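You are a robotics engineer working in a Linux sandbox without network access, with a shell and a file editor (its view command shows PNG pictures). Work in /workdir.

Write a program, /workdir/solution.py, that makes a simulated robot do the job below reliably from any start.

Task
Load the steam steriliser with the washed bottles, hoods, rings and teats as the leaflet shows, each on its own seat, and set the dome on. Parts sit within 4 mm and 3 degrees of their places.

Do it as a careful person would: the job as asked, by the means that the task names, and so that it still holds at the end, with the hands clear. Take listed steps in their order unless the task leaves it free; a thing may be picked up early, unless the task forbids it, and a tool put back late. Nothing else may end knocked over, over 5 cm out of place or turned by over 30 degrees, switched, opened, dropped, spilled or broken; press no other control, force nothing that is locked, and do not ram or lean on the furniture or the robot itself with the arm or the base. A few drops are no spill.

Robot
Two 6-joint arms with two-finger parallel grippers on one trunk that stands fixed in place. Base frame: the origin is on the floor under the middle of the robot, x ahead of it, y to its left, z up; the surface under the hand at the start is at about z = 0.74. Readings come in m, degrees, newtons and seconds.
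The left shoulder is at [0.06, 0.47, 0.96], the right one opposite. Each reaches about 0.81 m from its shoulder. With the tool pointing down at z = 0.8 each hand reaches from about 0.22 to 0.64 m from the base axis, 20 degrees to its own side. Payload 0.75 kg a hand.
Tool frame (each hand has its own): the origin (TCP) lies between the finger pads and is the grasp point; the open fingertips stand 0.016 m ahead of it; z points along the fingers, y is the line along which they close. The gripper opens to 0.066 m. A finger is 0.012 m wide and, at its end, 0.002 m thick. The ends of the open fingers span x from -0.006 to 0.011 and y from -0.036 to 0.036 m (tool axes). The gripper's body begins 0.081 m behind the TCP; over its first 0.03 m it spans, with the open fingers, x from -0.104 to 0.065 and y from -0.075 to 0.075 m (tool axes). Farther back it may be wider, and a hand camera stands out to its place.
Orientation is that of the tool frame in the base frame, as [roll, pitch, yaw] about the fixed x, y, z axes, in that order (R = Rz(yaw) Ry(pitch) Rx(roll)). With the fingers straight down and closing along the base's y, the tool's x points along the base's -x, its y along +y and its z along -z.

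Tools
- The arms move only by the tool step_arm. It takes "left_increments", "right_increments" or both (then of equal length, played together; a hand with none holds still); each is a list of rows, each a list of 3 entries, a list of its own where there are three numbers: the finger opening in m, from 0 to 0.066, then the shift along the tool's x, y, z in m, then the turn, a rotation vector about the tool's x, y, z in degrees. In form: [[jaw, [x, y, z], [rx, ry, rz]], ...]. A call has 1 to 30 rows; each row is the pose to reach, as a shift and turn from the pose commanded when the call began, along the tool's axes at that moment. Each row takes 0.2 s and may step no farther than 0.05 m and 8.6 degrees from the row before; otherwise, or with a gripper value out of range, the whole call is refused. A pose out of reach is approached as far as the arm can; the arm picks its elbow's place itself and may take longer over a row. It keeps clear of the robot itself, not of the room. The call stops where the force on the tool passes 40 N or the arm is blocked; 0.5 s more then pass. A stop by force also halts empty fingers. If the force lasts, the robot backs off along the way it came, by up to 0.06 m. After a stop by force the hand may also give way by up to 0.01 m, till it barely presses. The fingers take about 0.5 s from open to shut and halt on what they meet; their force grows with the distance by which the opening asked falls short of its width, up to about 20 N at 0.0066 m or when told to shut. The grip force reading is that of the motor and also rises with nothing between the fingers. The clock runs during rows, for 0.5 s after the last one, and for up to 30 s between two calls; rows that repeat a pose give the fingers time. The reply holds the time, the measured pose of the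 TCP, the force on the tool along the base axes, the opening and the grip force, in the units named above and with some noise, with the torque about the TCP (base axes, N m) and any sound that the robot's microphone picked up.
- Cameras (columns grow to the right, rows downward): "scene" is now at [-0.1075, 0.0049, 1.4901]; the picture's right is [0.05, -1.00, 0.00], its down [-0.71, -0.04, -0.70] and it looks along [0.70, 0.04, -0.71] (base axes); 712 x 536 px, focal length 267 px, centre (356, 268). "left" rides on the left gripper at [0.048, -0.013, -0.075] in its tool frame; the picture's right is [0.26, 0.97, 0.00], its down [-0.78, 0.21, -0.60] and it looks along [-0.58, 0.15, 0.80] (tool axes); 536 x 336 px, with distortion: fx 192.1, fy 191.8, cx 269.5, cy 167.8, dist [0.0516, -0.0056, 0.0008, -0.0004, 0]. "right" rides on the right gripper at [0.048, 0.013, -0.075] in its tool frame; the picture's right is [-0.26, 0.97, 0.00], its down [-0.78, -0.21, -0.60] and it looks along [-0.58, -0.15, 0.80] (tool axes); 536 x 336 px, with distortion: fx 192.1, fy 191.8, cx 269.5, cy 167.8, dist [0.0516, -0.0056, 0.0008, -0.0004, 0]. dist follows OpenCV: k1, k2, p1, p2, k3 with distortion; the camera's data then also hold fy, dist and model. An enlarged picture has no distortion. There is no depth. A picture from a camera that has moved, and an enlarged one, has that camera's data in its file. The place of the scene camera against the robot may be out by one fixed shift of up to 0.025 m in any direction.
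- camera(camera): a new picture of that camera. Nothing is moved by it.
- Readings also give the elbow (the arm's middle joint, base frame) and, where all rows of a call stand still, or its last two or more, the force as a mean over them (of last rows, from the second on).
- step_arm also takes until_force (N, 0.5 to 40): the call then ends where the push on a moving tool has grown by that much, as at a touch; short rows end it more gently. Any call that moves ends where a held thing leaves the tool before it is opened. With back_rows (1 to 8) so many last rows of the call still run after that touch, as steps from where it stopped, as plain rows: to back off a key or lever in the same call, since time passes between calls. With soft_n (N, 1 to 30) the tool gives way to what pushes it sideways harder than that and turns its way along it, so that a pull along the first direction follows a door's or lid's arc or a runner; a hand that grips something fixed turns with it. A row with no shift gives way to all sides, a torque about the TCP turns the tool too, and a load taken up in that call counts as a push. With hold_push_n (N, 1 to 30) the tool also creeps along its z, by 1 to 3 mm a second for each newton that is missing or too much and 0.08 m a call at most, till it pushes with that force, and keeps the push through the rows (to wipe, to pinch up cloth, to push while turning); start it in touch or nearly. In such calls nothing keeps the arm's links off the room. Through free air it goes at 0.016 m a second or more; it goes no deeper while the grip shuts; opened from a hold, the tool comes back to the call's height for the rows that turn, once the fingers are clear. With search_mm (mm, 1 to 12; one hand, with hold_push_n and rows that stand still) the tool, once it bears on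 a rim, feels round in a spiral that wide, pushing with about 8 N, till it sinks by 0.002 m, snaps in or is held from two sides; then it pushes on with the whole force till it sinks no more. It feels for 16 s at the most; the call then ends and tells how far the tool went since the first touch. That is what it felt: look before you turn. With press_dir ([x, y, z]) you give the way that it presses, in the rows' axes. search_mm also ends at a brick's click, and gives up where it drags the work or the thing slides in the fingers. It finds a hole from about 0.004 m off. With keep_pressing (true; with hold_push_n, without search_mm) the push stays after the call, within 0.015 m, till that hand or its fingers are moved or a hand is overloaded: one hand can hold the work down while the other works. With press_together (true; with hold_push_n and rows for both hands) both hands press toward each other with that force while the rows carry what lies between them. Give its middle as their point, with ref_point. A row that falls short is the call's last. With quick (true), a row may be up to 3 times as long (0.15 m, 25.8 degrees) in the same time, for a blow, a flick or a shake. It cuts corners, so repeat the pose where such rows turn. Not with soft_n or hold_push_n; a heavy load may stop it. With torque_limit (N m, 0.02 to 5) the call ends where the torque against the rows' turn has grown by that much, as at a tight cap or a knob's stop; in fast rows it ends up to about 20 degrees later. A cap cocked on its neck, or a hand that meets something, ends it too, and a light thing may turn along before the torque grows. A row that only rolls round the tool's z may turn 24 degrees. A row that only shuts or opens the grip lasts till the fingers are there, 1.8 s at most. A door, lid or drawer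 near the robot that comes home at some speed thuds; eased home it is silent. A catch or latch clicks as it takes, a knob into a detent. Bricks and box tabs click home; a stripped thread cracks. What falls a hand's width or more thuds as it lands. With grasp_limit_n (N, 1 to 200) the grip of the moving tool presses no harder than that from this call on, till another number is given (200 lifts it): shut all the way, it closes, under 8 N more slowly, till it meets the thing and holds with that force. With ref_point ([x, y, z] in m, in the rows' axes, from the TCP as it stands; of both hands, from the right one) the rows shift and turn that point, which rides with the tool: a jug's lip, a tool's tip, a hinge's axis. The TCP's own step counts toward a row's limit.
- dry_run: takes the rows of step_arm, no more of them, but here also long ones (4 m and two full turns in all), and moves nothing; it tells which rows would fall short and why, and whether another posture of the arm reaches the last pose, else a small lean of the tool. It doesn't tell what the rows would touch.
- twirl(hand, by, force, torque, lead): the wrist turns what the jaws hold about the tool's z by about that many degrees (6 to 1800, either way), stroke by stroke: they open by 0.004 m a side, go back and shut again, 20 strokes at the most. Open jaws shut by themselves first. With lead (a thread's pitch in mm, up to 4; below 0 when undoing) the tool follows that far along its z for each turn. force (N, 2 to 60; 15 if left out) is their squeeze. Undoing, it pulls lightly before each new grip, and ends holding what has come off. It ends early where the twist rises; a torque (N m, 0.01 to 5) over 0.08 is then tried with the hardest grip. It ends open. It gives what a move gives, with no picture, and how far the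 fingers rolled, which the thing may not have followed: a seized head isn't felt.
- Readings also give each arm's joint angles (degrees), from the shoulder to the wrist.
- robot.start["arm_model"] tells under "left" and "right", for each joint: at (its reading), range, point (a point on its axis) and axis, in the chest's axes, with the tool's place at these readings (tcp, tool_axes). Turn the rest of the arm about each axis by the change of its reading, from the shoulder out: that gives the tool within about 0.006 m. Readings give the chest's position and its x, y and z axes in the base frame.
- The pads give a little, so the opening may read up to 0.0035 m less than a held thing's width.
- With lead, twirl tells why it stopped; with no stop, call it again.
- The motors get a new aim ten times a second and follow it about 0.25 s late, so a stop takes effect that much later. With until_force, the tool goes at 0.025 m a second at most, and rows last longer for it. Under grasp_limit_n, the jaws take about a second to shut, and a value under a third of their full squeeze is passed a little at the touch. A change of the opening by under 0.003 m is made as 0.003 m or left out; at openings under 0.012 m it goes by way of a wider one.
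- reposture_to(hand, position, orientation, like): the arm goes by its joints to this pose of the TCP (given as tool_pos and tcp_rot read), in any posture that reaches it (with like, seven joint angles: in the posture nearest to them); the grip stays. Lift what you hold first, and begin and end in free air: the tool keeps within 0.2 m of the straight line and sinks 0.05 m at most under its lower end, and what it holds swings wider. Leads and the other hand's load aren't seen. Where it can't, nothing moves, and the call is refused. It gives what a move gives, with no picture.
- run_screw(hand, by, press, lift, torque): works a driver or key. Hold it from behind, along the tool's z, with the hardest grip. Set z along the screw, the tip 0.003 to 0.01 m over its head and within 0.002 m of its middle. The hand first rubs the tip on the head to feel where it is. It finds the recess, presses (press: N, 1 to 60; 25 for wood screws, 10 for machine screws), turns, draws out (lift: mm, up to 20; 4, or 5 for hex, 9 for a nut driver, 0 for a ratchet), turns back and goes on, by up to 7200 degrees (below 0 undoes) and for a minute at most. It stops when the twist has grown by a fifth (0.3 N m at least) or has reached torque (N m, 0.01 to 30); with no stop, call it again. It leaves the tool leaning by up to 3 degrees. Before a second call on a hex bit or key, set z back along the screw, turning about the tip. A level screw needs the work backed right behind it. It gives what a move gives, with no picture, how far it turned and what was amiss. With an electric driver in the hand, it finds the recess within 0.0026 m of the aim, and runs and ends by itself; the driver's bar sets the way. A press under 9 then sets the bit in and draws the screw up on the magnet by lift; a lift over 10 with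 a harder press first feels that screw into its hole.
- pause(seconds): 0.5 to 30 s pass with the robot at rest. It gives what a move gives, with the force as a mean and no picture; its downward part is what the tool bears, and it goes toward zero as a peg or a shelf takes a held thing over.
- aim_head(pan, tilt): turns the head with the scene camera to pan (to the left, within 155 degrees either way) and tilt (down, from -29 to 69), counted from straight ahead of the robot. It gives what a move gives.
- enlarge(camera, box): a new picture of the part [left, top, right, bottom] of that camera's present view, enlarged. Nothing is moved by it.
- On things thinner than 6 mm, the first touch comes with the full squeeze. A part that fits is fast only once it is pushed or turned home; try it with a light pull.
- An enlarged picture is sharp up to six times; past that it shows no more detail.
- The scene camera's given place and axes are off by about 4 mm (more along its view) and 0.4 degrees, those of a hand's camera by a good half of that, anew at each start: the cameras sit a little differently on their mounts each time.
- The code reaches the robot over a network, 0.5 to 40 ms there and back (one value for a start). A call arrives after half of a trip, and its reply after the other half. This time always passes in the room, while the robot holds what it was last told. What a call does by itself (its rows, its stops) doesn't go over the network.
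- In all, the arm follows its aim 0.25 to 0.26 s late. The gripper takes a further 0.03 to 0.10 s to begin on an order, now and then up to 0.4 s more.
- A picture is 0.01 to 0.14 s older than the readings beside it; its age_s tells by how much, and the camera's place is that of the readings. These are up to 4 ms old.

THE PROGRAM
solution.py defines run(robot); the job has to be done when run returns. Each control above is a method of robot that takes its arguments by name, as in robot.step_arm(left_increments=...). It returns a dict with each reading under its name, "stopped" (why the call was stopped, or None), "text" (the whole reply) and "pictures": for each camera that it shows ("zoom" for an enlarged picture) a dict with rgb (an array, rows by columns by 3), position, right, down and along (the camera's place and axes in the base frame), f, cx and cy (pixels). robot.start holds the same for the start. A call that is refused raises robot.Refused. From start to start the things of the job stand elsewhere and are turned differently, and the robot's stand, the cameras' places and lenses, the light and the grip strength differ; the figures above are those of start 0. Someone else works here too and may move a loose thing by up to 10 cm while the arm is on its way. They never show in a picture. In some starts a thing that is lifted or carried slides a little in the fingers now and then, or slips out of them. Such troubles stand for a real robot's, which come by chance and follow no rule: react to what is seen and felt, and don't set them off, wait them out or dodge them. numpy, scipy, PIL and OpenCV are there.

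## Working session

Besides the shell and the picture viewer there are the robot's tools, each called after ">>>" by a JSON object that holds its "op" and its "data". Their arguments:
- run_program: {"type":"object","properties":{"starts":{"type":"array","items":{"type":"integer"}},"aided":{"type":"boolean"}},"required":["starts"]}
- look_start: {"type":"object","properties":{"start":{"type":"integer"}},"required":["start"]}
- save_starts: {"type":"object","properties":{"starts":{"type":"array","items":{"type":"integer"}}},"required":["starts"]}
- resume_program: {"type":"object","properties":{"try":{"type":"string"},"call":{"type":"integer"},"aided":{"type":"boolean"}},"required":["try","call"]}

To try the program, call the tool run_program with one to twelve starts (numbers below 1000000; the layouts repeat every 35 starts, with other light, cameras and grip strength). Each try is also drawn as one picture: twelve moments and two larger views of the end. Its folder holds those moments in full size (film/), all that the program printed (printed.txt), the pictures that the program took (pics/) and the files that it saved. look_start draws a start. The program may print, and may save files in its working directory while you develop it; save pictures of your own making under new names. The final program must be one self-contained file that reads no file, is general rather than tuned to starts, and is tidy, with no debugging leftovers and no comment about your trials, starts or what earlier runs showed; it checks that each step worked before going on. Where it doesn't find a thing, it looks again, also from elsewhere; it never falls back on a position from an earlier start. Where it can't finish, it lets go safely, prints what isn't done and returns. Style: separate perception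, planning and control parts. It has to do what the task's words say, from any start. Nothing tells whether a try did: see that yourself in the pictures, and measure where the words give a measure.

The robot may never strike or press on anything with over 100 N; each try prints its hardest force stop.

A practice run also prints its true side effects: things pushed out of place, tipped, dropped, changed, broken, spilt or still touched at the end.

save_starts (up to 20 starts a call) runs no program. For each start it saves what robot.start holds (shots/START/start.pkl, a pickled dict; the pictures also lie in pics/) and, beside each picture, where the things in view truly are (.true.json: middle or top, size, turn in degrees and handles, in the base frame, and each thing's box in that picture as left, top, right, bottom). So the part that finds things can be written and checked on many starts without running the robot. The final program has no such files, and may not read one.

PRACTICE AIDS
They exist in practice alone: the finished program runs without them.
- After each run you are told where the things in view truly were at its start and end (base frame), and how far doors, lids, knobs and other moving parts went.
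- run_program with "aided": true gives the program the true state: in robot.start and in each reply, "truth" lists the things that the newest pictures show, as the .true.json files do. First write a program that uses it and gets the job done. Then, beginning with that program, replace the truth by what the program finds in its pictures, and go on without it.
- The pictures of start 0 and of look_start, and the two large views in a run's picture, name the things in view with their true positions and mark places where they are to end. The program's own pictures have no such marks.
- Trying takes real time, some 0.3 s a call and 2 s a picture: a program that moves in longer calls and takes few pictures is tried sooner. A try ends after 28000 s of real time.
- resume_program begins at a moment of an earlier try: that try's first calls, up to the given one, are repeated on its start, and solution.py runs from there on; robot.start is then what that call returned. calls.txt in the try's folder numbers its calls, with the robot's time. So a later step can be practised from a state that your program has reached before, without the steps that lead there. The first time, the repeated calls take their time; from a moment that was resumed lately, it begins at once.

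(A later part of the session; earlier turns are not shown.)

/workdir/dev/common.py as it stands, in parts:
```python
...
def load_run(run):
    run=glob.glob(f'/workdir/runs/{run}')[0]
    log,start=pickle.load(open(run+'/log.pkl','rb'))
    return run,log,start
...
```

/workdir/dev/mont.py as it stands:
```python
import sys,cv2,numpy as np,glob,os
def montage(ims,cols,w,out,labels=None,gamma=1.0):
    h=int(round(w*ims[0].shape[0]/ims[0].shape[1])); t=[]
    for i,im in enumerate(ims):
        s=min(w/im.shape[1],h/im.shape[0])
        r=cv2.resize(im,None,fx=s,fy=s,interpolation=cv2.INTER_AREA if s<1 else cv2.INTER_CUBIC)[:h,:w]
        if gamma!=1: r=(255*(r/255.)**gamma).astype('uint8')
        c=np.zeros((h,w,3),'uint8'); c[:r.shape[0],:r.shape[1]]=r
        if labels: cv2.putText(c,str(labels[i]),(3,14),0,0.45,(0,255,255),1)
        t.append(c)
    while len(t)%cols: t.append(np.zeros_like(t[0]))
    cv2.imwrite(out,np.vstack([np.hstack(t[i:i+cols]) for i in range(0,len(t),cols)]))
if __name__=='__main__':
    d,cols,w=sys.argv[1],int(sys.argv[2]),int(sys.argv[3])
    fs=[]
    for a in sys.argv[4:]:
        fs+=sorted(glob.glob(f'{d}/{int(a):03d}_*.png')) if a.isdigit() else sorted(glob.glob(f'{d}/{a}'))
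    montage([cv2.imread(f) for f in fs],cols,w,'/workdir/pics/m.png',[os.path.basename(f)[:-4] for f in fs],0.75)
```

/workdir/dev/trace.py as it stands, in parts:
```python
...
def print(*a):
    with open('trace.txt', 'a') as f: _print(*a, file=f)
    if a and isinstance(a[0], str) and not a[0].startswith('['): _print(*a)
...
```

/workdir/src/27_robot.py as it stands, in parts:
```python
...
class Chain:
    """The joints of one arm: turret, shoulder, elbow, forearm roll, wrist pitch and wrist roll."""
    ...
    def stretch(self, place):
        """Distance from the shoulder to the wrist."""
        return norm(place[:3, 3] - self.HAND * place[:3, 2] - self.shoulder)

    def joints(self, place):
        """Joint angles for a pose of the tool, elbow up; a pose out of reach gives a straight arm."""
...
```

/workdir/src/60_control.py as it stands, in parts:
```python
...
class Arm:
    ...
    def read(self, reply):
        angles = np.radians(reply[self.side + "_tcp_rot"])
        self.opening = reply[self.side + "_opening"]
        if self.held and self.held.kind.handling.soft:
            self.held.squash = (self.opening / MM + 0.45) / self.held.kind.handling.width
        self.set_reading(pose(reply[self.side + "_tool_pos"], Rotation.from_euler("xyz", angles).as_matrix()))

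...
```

```bash
cd /workdir && cat > dev/c1.py <<'E'
# readings of calls a..b
exec(open('/workdir/dev/common.py').read())
run,log,start=load_run(sys.argv[1]); a,b=map(int,sys.argv[2:4])
for e in log:
    if e[0]=='call' and a<=e[1]<=b and e[2]=='step_arm':
        s='left' if 'left_increments' in e[3] else 'right'; r=e[4]; rows=e[3][s+'_increments']
        print(e[1],len(rows),'last',np.round(np.array(rows[-1][1])*1000,1),np.round(rows[-1][2],1),'pos',np.round(np.array(r[s+'_tool_pos'])*1000,1),r[s+'_tcp_rot'],'F',r[s+'_wrist_force'],'jaw',r[s+'_opening'],r[s+'_joint angles'] if s+'_joint angles' in r else '')
E
python3 dev/c1.py 020_start12 587 600; python3 dev/c1.py 020_start12 646 658; sed -n '/^\[669/,$p' runs/020_start12/trace.txt | tail -32 | cut -c1-200
```

```text
587 2 last [-5.8  0.1 -3.5] [ 0.1 -0.8  0.2] pos [ 376.7   45.1 1069.4] [-173.6, 40.2, -114.9] F [0.5, 0.5, -5.0] jaw 0.032 [59.3, 23.7, 0.0, 64.4, -3.3, 51.4, -2.4]
588 2 last [-0.  -2.2  0.1] [-0.2 -0.1  0.1] pos [ 376.7   45.3 1069.7] [-173.6, 40.3, -114.8] F [1.1, 1.7, -4.6] jaw 0.032 [59.3, 23.7, 0.0, 64.3, -3.3, 51.4, -2.5]
591 9 last [45.1  5.5 49. ] [-0.6  2.3 -0.5] pos [ 375.1   45.7 1027.1] [-173.9, 40.4, -114.1] F [0.9, 1.3, 0.6] jaw 0.032 [59.1, 23.8, 0.0, 72.3, -2.4, 43.1, -3.4]
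594 9 last [26.9  2.2 30.1] [ 0.2  0.  -0.8] pos [377.4  44.1 986.9] [-173.0, 40.5, -113.2] F [0.1, 0.7, 0.3] jaw 0.032 [58.9, 25.2, 0.0, 78.0, -3.1, 36.0, -3.5]
595 3 last [-5.7  4.7 -2.2] [-0.6 -0.5  0.3] pos [374.5  45.6 986.4] [-173.9, 40.1, -113.7] F [-2.3, -3.8, -2.8] jaw 0.0308 [59.1, 25.3, 0.0, 77.7, -2.4, 36.5, -3.6]
596 2 last [ -5.7  -1.1 -11.5] [ 0.3 -1.2 -0.4] pos [374.5  46.4 986.2] [-173.3, 40.4, -112.9] F [4.2, 7.4, -1.8] jaw 0.0308 [59.1, 25.3, 0.0, 77.9, -2.5, 36.1, -4.1]
599 18 last [  28.5 -163.2 -165.9] [6.8 1.5 8.1] pos [ 449.5 -140.2 1109.1] [-174.2, 40.1, -123.9] F [6.4, 5.1, 0.6] jaw 0.0308 [37.9, 4.3, 0.0, 84.5, 7.6, 51.4, -18.7]
600 18 last [ 205.1 -157.3   85.8] [3.5 0.5 7. ] pos [ 520.8 -322.3  929.3] [-177.6, 41.4, -133.6] F [-6.0, -0.6, -1.7] jaw 0.0308 [9.1, 11.2, 0.0, 111.8, 48.1, 29.5, -73.5]
646 9 last [41.4  2.2 48.3] [-0.3  1.8 -0.1] pos [ 376.3   44.4 1026.3] [-173.3, 40.3, -113.2] F [0.1, 0.6, 0.3] jaw 0.0321 [58.9, 23.7, 0.0, 72.6, -2.3, 43.0, -4.3]
647 2 last [-8.9  3.  -3.6] [-0.2 -1.2 -0.3] pos [ 376.    46.2 1027.6] [-173.2, 40.7, -113.0] F [-1.4, -3.8, -2.0] jaw 0.0321 [59.0, 23.9, 0.0, 72.2, -2.3, 42.8, -4.4]
648 2 last [1.6 0.3 0.2] [-0.1  0.5 -0. ] pos [ 375.6   46.7 1027.7] [-173.1, 40.7, -112.9] F [-3.7, -6.2, -3.4] jaw 0.0321 [59.1, 23.9, 0.0, 72.2, -2.6, 42.8, -4.2]
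649 2 last [ 0.7 -2.5  0. ] [0.1 0.1 0.2] pos [ 375.5   46.9 1027.3] [-173.5, 40.6, -113.2] F [-3.0, -3.2, -2.4] jaw 0.0321 [59.0, 23.9, 0.0, 72.2, -2.0, 42.9, -4.5]
652 9 last [33.6  4.3 33. ] [-0.4  0.7 -0.3] pos [374.3  44.8 985.2] [-173.9, 40.4, -113.1] F [-0.2, 0.0, 0.2] jaw 0.0308 [58.9, 25.1, 0.0, 78.3, -1.5, 35.9, -4.9]
653 2 last [-8.1  2.2 -3.4] [-0.  -0.7 -0.5] pos [375.2  45.  985.7] [-173.3, 40.3, -112.3] F [-3.7, -5.9, -4.0] jaw 0.0308 [58.9, 25.2, 0.0, 78.2, -1.7, 35.9, -5.3]
654 2 last [-0.9  0.8 -0.4] [-0.  -0.1  0.1] pos [373.9  46.5 987. ] [-173.3, 40.4, -112.3] F [-3.9, -6.0, -4.3] jaw 0.0308 [59.1, 25.2, 0.0, 77.9, -1.8, 36.1, -5.2]
657 18 last [  28.1 -162.8 -178.1] [7.1 0.5 8.1] pos [ 449.8 -141.  1110.3] [-174.1, 40.3, -123.5] F [7.1, 6.5, 0.2] jaw 0.0308 [37.7, 4.2, 0.0, 84.4, 8.2, 51.5, -19.5]
658 18 last [ 204.9 -155.8   86.5] [3.  0.4 6.9] pos [ 522.  -321.   929.4] [-177.5, 41.8, -132.8] F [-6.2, -1.0, -2.4] jaw 0.0308 [9.0, 11.5, 0.0, 111.6, 49.4, 29.8, -75.2]
[688 881s]   orient r True sup 0.66 n 59 chi 0.2 (-0.0 -0.0 -0.0 -0.0 0.0 -0.0) sd (1.1 1.2 1.2 0.1 0.2 0.2)
[689 881s]   refit dome held scene True sup 0.83 n 192 chi 1.9 (-0.5 -0.1 -0.4 -0.1 0.1 -0.1) sd (0.1 0.2 0.2 3.3 0.2 3.3)
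[689 881s]   inhand dome True  sup 0.88 chi 0.9 (-0.6 -0.6 -0.2 0.0 -0.1 -0.0) sup 0.89 chi 0.3 (-0.6 -0.5 -0.2 0.0 -0.1 -0.0) n 106 sq 1.000
[691 885s]   bring 2 calls, z 170.2 left (0.8 -0.2 0.4 -0.2 -0.3 0.1) F [5.6, 10.7, 0.1] jaw 31.6
[692 885s]   orient r True sup 0.67 n 110 chi 0.5 (0.3 -0.1 0.2 0.0 -0.0 -0.0) sd (0.7 0.7 0.9 0.1 0.2 0.2)
[693 885s]   refit dome held scene True sup 0.81 n 202 chi 1.4 (-0.1 -0.2 -0.2 -0.2 -0.0 -0.1) sd (0.2 0.2 0.2 3.3 0.2 3.3)
[693 885s]   inhand dome True  sup 0.84 chi 0.7 (-0.7 -0.3 0.3 -0.0 -0.2 0.0) sup 0.84 chi 0.3 (-0.7 -0.3 0.4 -0.0 -0.2 -0.0) n 107 sq 1.000
[695 888s]   bring 2 calls, z 156.2 left (0.1 0.4 -0.8 -0.2 -0.0 0.4) F [-2.9, -6.0, -3.5] jaw 31.6
[696 888s]   orient r True sup 0.72 n 158 chi 1.0 (-0.3 0.2 -0.4 -0.0 0.0 0.0) sd (0.6 0.5 0.8 0.1 0.1 0.1)
[697 888s]   refit dome held scene True sup 0.83 n 195 chi 1.0 (-0.1 -0.3 -0.1 -0.2 -0.0 -0.0) sd (0.1 0.2 0.2 3.3 0.2 3.3)
[697 888s]   inhand dome True  sup 0.79 chi 0.5 (-0.4 -0.0 0.1 -0.1 -0.1 0.1) sup 0.79 chi 0.3 (-0.4 0.0 0.1 -0.1 -0.1 0.1) n 101 sq 1.000
[700 893s]   bring 3 calls, z 112.2 left (0.3 0.7 1.0 0.1 -0.1 -0.1) F [4.3, 6.9, -1.5] jaw 31.6
[701 893s]   orient r True sup 0.61 n 273 chi 0.6 (0.1 0.2 0.4 -0.0 0.0 -0.0) sd (0.3 0.3 0.3 0.1 0.1 0.1)
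[702 893s]   refit dome held scene True sup 0.88 n 140 chi 0.4 (0.4 -1.3 0.0 -0.5 -0.2 -0.0) sd (0.2 0.2 0.3 3.3 0.3 3.3)
[702 893s]   inhand dome True  sup 0.98 chi 0.6 (-0.7 0.9 0.5 -0.3 -0.3 0.3) sup 0.98 chi 0.3 (-1.2 2.2 0.9 -0.6 -0.5 0.6) n 49 sq 1.000
[703 895s]   bring 1 calls, z 72.2 left (0.5 0.2 0.2 0.2 -0.2 0.1) F [1.0, 1.0, 0.2] jaw 31.6
[704 895s]   orient r True sup 0.54 n 320 chi 0.6 (0.0 -0.2 -0.4 0.0 -0.0 0.0) sd (0.2 0.2 0.2 0.1 0.1 0.1)
[705 895s]   refit dome held scene True sup 0.68 n 107 chi 0.5 (-0.0 -1.5 -0.1 -0.5 -0.0 0.0) sd (0.2 0.3 0.3 3.3 0.4 3.4)
[705 895s]   inhand dome True  sup 0.94 chi 0.5 (-0.8 0.8 0.8 -0.2 -0.4 0.2) sup 0.94 chi 0.2 (-2.6 1.4 2.7 -0.4 -1.2 0.3) n 49 sq 1.000
[708 899s]   bring 3 calls, z 62.2 left (0.1 -0.5 0.2 -0.0 -0.1 0.1) F [0.7, 0.3, -0.3] jaw 31.6
[709 899s]   orient r True sup 0.48 n 293 chi 0.5 (0.1 0.0 0.0 0.0 -0.0 0.0) sd (0.2 0.2 0.1 0.1 0.1 0.1)
[710 899s]   refit dome held scene True sup 0.64 n 76 chi 0.4 (-0.2 -1.2 -0.1 -0.4 0.1 0.0) sd (0.2 0.3 0.3 3.3 0.4 3.4)
[710 899s]   inhand dome True  sup 0.96 chi 0.4 (-0.8 0.6 0.6 -0.2 -0.4 0.2) sup 0.96 chi 0.2 (-1.8 1.3 1.6 -0.3 -0.8 0.3) n 49 sq 1.000
[711 900s]   jaw 0.044 {} -> 0.0437 0.1
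[712 900s]   orient r True sup 0.47 n 283 chi 0.6 (-0.0 -0.0 -0.1 -0.0 -0.0 -0.0) sd (0.2 0.2 0.1 0.1 0.1 0.1)
[713 900s] REST dome  level 0.72 askew 0.71 n 207 (1.1 0.2 0.1 0.0) askew (1.3 0.2 0.2 0.0) sd 0.1
[714 902s]   travel r True sigma 0.6 left (-0.3 -0.6 -36.0 -0.7 0.6 -0.1)
[715 909s]   travel r True sigma 2.9 left (1.3 -4.2 -0.3 -1.2 0.4 -0.4)
[721 909s] SURVEY 20 ste 0.73/0.74 0.1|tra 0.86/0.87 0.1|dom* 0.69/0.65 0.2
The steriliser is loaded and its dome is on.
NOTE 543 stopped in row 8 (right hand): the held thing left the tool; the commanded pose is now the measured one []
END [721 909s] real 1165
```

```bash
cd /workdir && for a in "11 542 544" "12 542 544" "13 598 600"; do set -- $a; python3 dev/c1.py 020_start$1 $2 $3; done; python3 - <<'E'
exec(open('/workdir/dev/common.py').read())
run,log,start=load_run('020_start11')
print([e for e in log if e[0]=='call' and e[1]==543][0][4]['text'][:900])
E
for s in 11 12 13; do grep -E "PICK dome" runs/020_start$s/trace.txt; done; grep -n -B22 "SETBACK the left hand could" runs/020_start12/trace.txt | cut -c1-200
```

```text
542 3 last [0. 0. 0.] [0. 0. 0.] pos [ 578.1 -342.5  917.2] [-178.3, 54.9, -138.2] F [0.7, 0.4, 1.1] jaw 0.0314 [3.4, 20.3, 0.0, 108.6, 86.0, 29.1, -109.7]
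543 20 last [-140.2   -5.1 -100.8] [ 1.5 -2.2 -0.5] pos [ 577.9 -345.6  977.3] [-178.2, 55.3, -138.6] F [-1.1, 0.5, 0.7] jaw 0.0 [3.0, 13.7, 0.0, 105.4, 70.2, 31.1, -91.1]
544 3 last [0. 0. 0.] [0. 0. 0.] pos [ 577.7 -345.3  977.4] [-178.3, 55.3, -138.6] F [-1.0, 0.1, -0.5] jaw 0.0437 [3.0, 13.7, 0.0, 105.4, 70.2, 31.2, -91.1]
542 3 last [0. 0. 0.] [0. 0. 0.] pos [ 484.3 -316.4  917.5] [-178.2, 41.4, -132.5] F [0.4, -0.1, 3.1] jaw 0.0318 [10.4, 7.4, 0.0, 120.0, 54.7, 27.1, -80.7]
543 20 last [-107.6  -16.9 -130.2] [3.7 0.  0.7] pos [ 485.2 -319.8  973.6] [-177.6, 41.1, -132.9] F [-0.7, 1.1, 0.2] jaw 0.0 [10.3, 1.4, 0.0, 115.2, 40.1, 34.0, -63.9]
544 3 last [0. 0. 0.] [0. 0. 0.] pos [ 485.1 -320.   973.4] [-177.5, 41.0, -132.8] F [0.3, -0.8, 0.5] jaw 0.0435 [10.3, 1.4, 0.0, 115.2, 40.0, 34.0, -64.0]
598 3 last [0. 0. 0.] [0. 0. 0.] pos [ 365.8 -105.9  919.6] [178.5, 48.4, 130.2] F [-3.3, 7.9, -0.1] jaw 0.0319 [66.2, 37.4, 0.0, 74.1, -33.4, 25.4, 41.8]
599 20 last [-116.7   -2.4 -103.7] [ 1.   0.5 -0. ] pos [ 366.3 -106.2  966.8] [178.7, 48.6, 130.6] F [-0.9, 0.9, -0.6] jaw 0.0 [66.2, 34.3, 0.0, 70.2, -27.2, 31.4, 35.1]
600 3 last [0. 0. 0.] [0. 0. 0.] pos [ 366.3 -106.2  966.7] [178.7, 48.6, 130.7] F [-0.1, -0.3, 0.2] jaw 0.0438 [66.2, 34.4, 0.0, 70.2, -27.2, 31.4, 35.1]
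clock: 705.8
left_tool_pos: [0.2409, 0.5534, 1.0992]
left_tcp_rot: [-179.0, 1.1, 179.0]
left_wrist_force: [1.1, 0.6, 0.4]
left_torque: [0.05, 0.0, -0.02]
left_opening: 0.0364
left_finger_force: 0.1
left_joint angles: [-26.2, -30.0, 0.0, 110.5, 1.4, 99.0, -27.0]
left_elbow: [-0.0282, 0.4269, 1.2499]
right_tool_pos: [0.5779, -0.3456, 0.9773]
right_tcp_rot: [-178.2, 55.3, -138.6]
right_wrist_force: [-1.1, 0.5, 0.7]
right_torque: [-0.07, -0.04, -0.07]
right_opening: 0.0
right_finger_force: 25.5
right_joint angles: [3.0, 13.7, 0.0, 105.4, 70.2, 31.1, -91.1]
right_elbow: [0.1891, -0.463, 1.2369]
right joints allow a turn about the tool's z of: [260.0, -80.0]
chest position: [-0.0001, 0.0002, 0.96]
chest axes: [[1.0, 0.0, 0.0], [0.0, 1.0, 0.0], [0.0, 0.0, 1.0]]
head pan, tilt: [-5.8, 55.0]
stopped in row 8 (right hand): the held thing left the tool; the commanded pose is now the measured one
[530 687s] PICK dome right tilt 56 yaws 40 70 (0.593 -0.345 0.740) -> (0.482 0.046 0.800)
[551 712s] PICK dome right tilt 56 yaws 40 70 (0.579 -0.328 0.740) -> (0.482 0.046 0.800)
[533 699s] PICK dome right tilt 44 yaws 40 60 (0.490 -0.324 0.740) -> (0.374 0.055 0.800)
[551 720s] PICK dome right tilt 44 yaws 40 60 (0.527 -0.327 0.740) -> (0.374 0.055 0.800)
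[610 787s] PICK dome right tilt 44 yaws 40 60 (0.528 -0.327 0.740) -> (0.374 0.055 0.800)
[669 854s] PICK dome right tilt 44 yaws 40 60 (0.526 -0.326 0.740) -> (0.374 0.055 0.800)
[485 626s] PICK dome right tilt 30 yaws 30 40 (0.575 -0.268 0.740) -> (0.351 -0.118 0.740)
[527 676s] PICK dome left tilt 50 yaws -50 -60 (0.350 -0.118 0.740) -> (0.466 0.097 0.800)
[540 693s] PICK dome right tilt 20 yaws 50 50 (0.357 -0.202 0.740) -> (0.351 -0.118 0.740)
[587 750s] PICK dome left tilt 50 yaws -50 -60 (0.352 -0.119 0.740) -> (0.466 0.097 0.800)
[610 779s] PICK dome left tilt 50 yaws -50 -60 (0.350 -0.117 0.740) -> (0.466 0.097 0.800)
423-[376 502s]   orient l True sup 0.89 n 140 chi 0.8 (0.4 0.0 0.1 -0.0 -0.1 -0.0) sd (0.3 0.4 0.3 0.1 0.1 0.1)
424-[377 503s]   bring 1 calls, z 55.9 left (-1.2 -0.0 0.1 0.1 0.2 -0.0) F [4.5, -2.7, -2.6] jaw 38.1
425-[378 505s]   bring 1 calls, z 32.2 left (-1.3 0.7 -0.6 0.1 0.3 -0.2) F [1.2, -0.3, 2.0] jaw 38.1
426-[379 505s]   orient l True sup 0.77 n 103 chi 1.2 (0.2 0.6 0.1 -0.1 -0.1 -0.0) sd (0.3 0.4 0.3 0.1 0.1 0.1)
427-[379 505s]   refit teat   True sup 0.84 n 79 chi 1.2 (0.3 1.8 0.1 0.0 0.0 0.0) sd (0.1 0.3 0.3)
428-[380 506s]   bring 1 calls, z 32.4 left (0.6 -0.7 0.8 -0.4 0.4 0.8) F [1.3, -0.8, 1.0] jaw 38.1
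429-[381 508s]   jaw 0 {'grasp_limit_n': 8} -> 0.0206 8.3
430-[383 510s]   orient l True sup 0.86 n 90 chi 0.6 (0.2 -0.1 -0.2 0.0 -0.0 -0.0) sd (0.3 0.5 0.3 0.1 0.1 0.1)
431-[383 510s]   inhand teat True  sup 0.89 chi 0.7 (-0.4 0.2 -0.0 -0.4 -0.0 0.3) sup 0.89 chi 0.4 (-0.5 0.2 0.1 -0.2 -0.2 1.0) n 61 sq 0.829
432-[384 510s]   carrier rac* 0.81/0.82 0.0 (0.0 0.0 0.0 0.0 0.0 0.0)
433-[385 515s]   travel l False sigma 1.1 left (8.1 -10.1 -50.0 -0.3 -0.1 -0.6)
434-[386 515s]   orient l True sup 0.76 n 399 chi 0.2 (0.1 0.0 0.0 0.0 -0.0 0.0) sd (0.1 0.1 0.1 0.1 0.1 0.0)
435-[387 517s]   travel l False sigma 0.7 left (4.4 -5.6 -28.5 -0.2 -0.2 -0.1)
436-[388 517s]   orient l True sup 0.75 n 355 chi 0.8 (-0.0 -0.3 -0.2 -0.0 -0.0 0.0) sd (0.1 0.1 0.1 0.1 0.1 0.0)
437-[389 518s]   travel l False sigma 0.6 left (2.6 -3.1 -28.8 -0.2 -0.1 0.0)
438-[390 518s]   orient l True sup 0.75 n 343 chi 0.4 (0.2 0.0 0.0 0.0 -0.0 0.0) sd (0.1 0.1 0.1 0.1 0.1 0.0)
439-[391 519s]   travel l False sigma 0.7 left (0.8 -1.6 -29.2 -0.2 -0.1 -0.0)
440-[392 519s]   orient l True sup 0.73 n 335 chi 0.6 (-0.1 0.1 0.1 0.0 0.0 -0.0) sd (0.1 0.1 0.1 0.1 0.1 0.0)
441-[393 520s]   travel l False sigma 0.7 left (0.2 -0.9 -30.2 -0.2 -0.2 0.0)
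442-[394 520s]   orient l True sup 0.73 n 336 chi 0.9 (0.0 -0.1 -0.2 -0.0 -0.0 0.0) sd (0.1 0.1 0.1 0.1 0.1 0.0)
443-[395 521s]   travel l False sigma 0.8 left (0.8 0.4 -30.5 0.1 -0.1 -0.1)
444-[396 521s]   orient l True sup 0.74 n 338 chi 1.0 (0.1 0.3 0.1 -0.0 0.0 0.0) sd (0.1 0.1 0.1 0.0 0.1 0.0)
445:[396 521s] SETBACK the left hand could not get its bearings
```

```bash
cd /workdir && grep -E "PICK teat" runs/020_start12/trace.txt; python3 dev/c1.py 020_start12 385 395; python3 - <<'E'
exec(open('/workdir/dev/common.py').read())
run,log,start=load_run('020_start12')
c=Chain('left',start); print(c.limits)
for e in log:
    if e[0]=='state' and e[1] in(386,396) and e[2]=='orient':
        r=e[3]['arms']['left'][2]; print(c.stretch(r),c.joints(r), c.stretch(e[3]['arms']['left'][0]))
E
```

```text
[372 492s] PICK teat left tilt 20 yaws -100 -120 (0.278 0.243 0.744) -> (0.420 0.009 0.904)
[410 540s] PICK teat left tilt 20 yaws -99 -110 (0.278 0.242 0.744) -> (0.420 0.009 0.904)
[447 584s] PICK teat left tilt 0 yaws -30 -40 (0.277 0.317 0.744) -> (0.328 0.009 0.904)
[470 615s] PICK teat left tilt 0 yaws -20 -40 (0.277 0.391 0.744) -> (0.419 0.102 0.904)
[495 647s] PICK teat left tilt 0 yaws -10 -130 (0.276 0.465 0.744) -> (0.327 0.101 0.904)
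385 22 last [-249.7  179.3 -122.7] [ 6.3 -0.1 17. ] pos [414.2  13.4 980.2] [-179.8, 18.5, 61.2] F [-8.8, 9.1, -3.1] jaw 0.0197 [46.2, 47.3, 0.0, 33.1, 17.7, 93.9, -70.6]
387 5 last [ 5.1  6.  20.8] [ 0.1 -0.   0.3] pos [417.8   9.  958.6] [-179.7, 18.6, 60.7] F [-9.0, 9.5, -2.9] jaw 0.0197 [46.2, 48.9, 0.0, 34.4, 17.8, 91.4, -71.9]
389 2 last [-1.2  3.1  0.1] [ 0.  -0.1  0.1] pos [419.7   6.7 959.1] [-179.7, 18.6, 60.6] F [-9.2, 9.1, -2.8] jaw 0.0197 [46.2, 50.4, 0.0, 31.3, 17.8, 92.9, -71.5]
391 2 last [-0.5  1.7  0.1] [-0.1 -0.   0. ] pos [421.3   5.1 959.5] [-179.8, 18.6, 60.6] F [-8.7, 9.8, -2.6] jaw 0.0197 [46.2, 51.6, 0.0, 29.0, 17.8, 93.9, -71.2]
393 2 last [-0.2  1.1  0.3] [-0.1 -0.   0. ] pos [422.1   4.3 960.4] [-179.7, 18.6, 60.6] F [-8.7, 8.8, -2.2] jaw 0.0197 [46.2, 52.5, 0.0, 27.1, 17.9, 94.9, -70.9]
395 2 last [ -5.6  -0.1 -15.8] [-1.5 -0.5  0.5] pos [421.4   3.1 960.8] [-179.9, 18.9, 60.6] F [8.1, -9.6, 1.0] jaw 0.0197 [46.2, 52.1, 0.0, 27.9, 18.1, 94.3, -70.9]
[[-175.  175.]
 [-104.   70.]
 [   2.  178.]
 [-175.  175.]
 [-105.  126.]
 [-175.  175.]]
0.594557460438843 [ 46.1631  47.1627  33.3722  17.7309  93.7746 -70.6067] 0.5915401663372275
0.5995424813979965 [ 46.2224  52.132   27.7602  18.1465  94.3239 -70.893 ] 0.5962378982369658
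```

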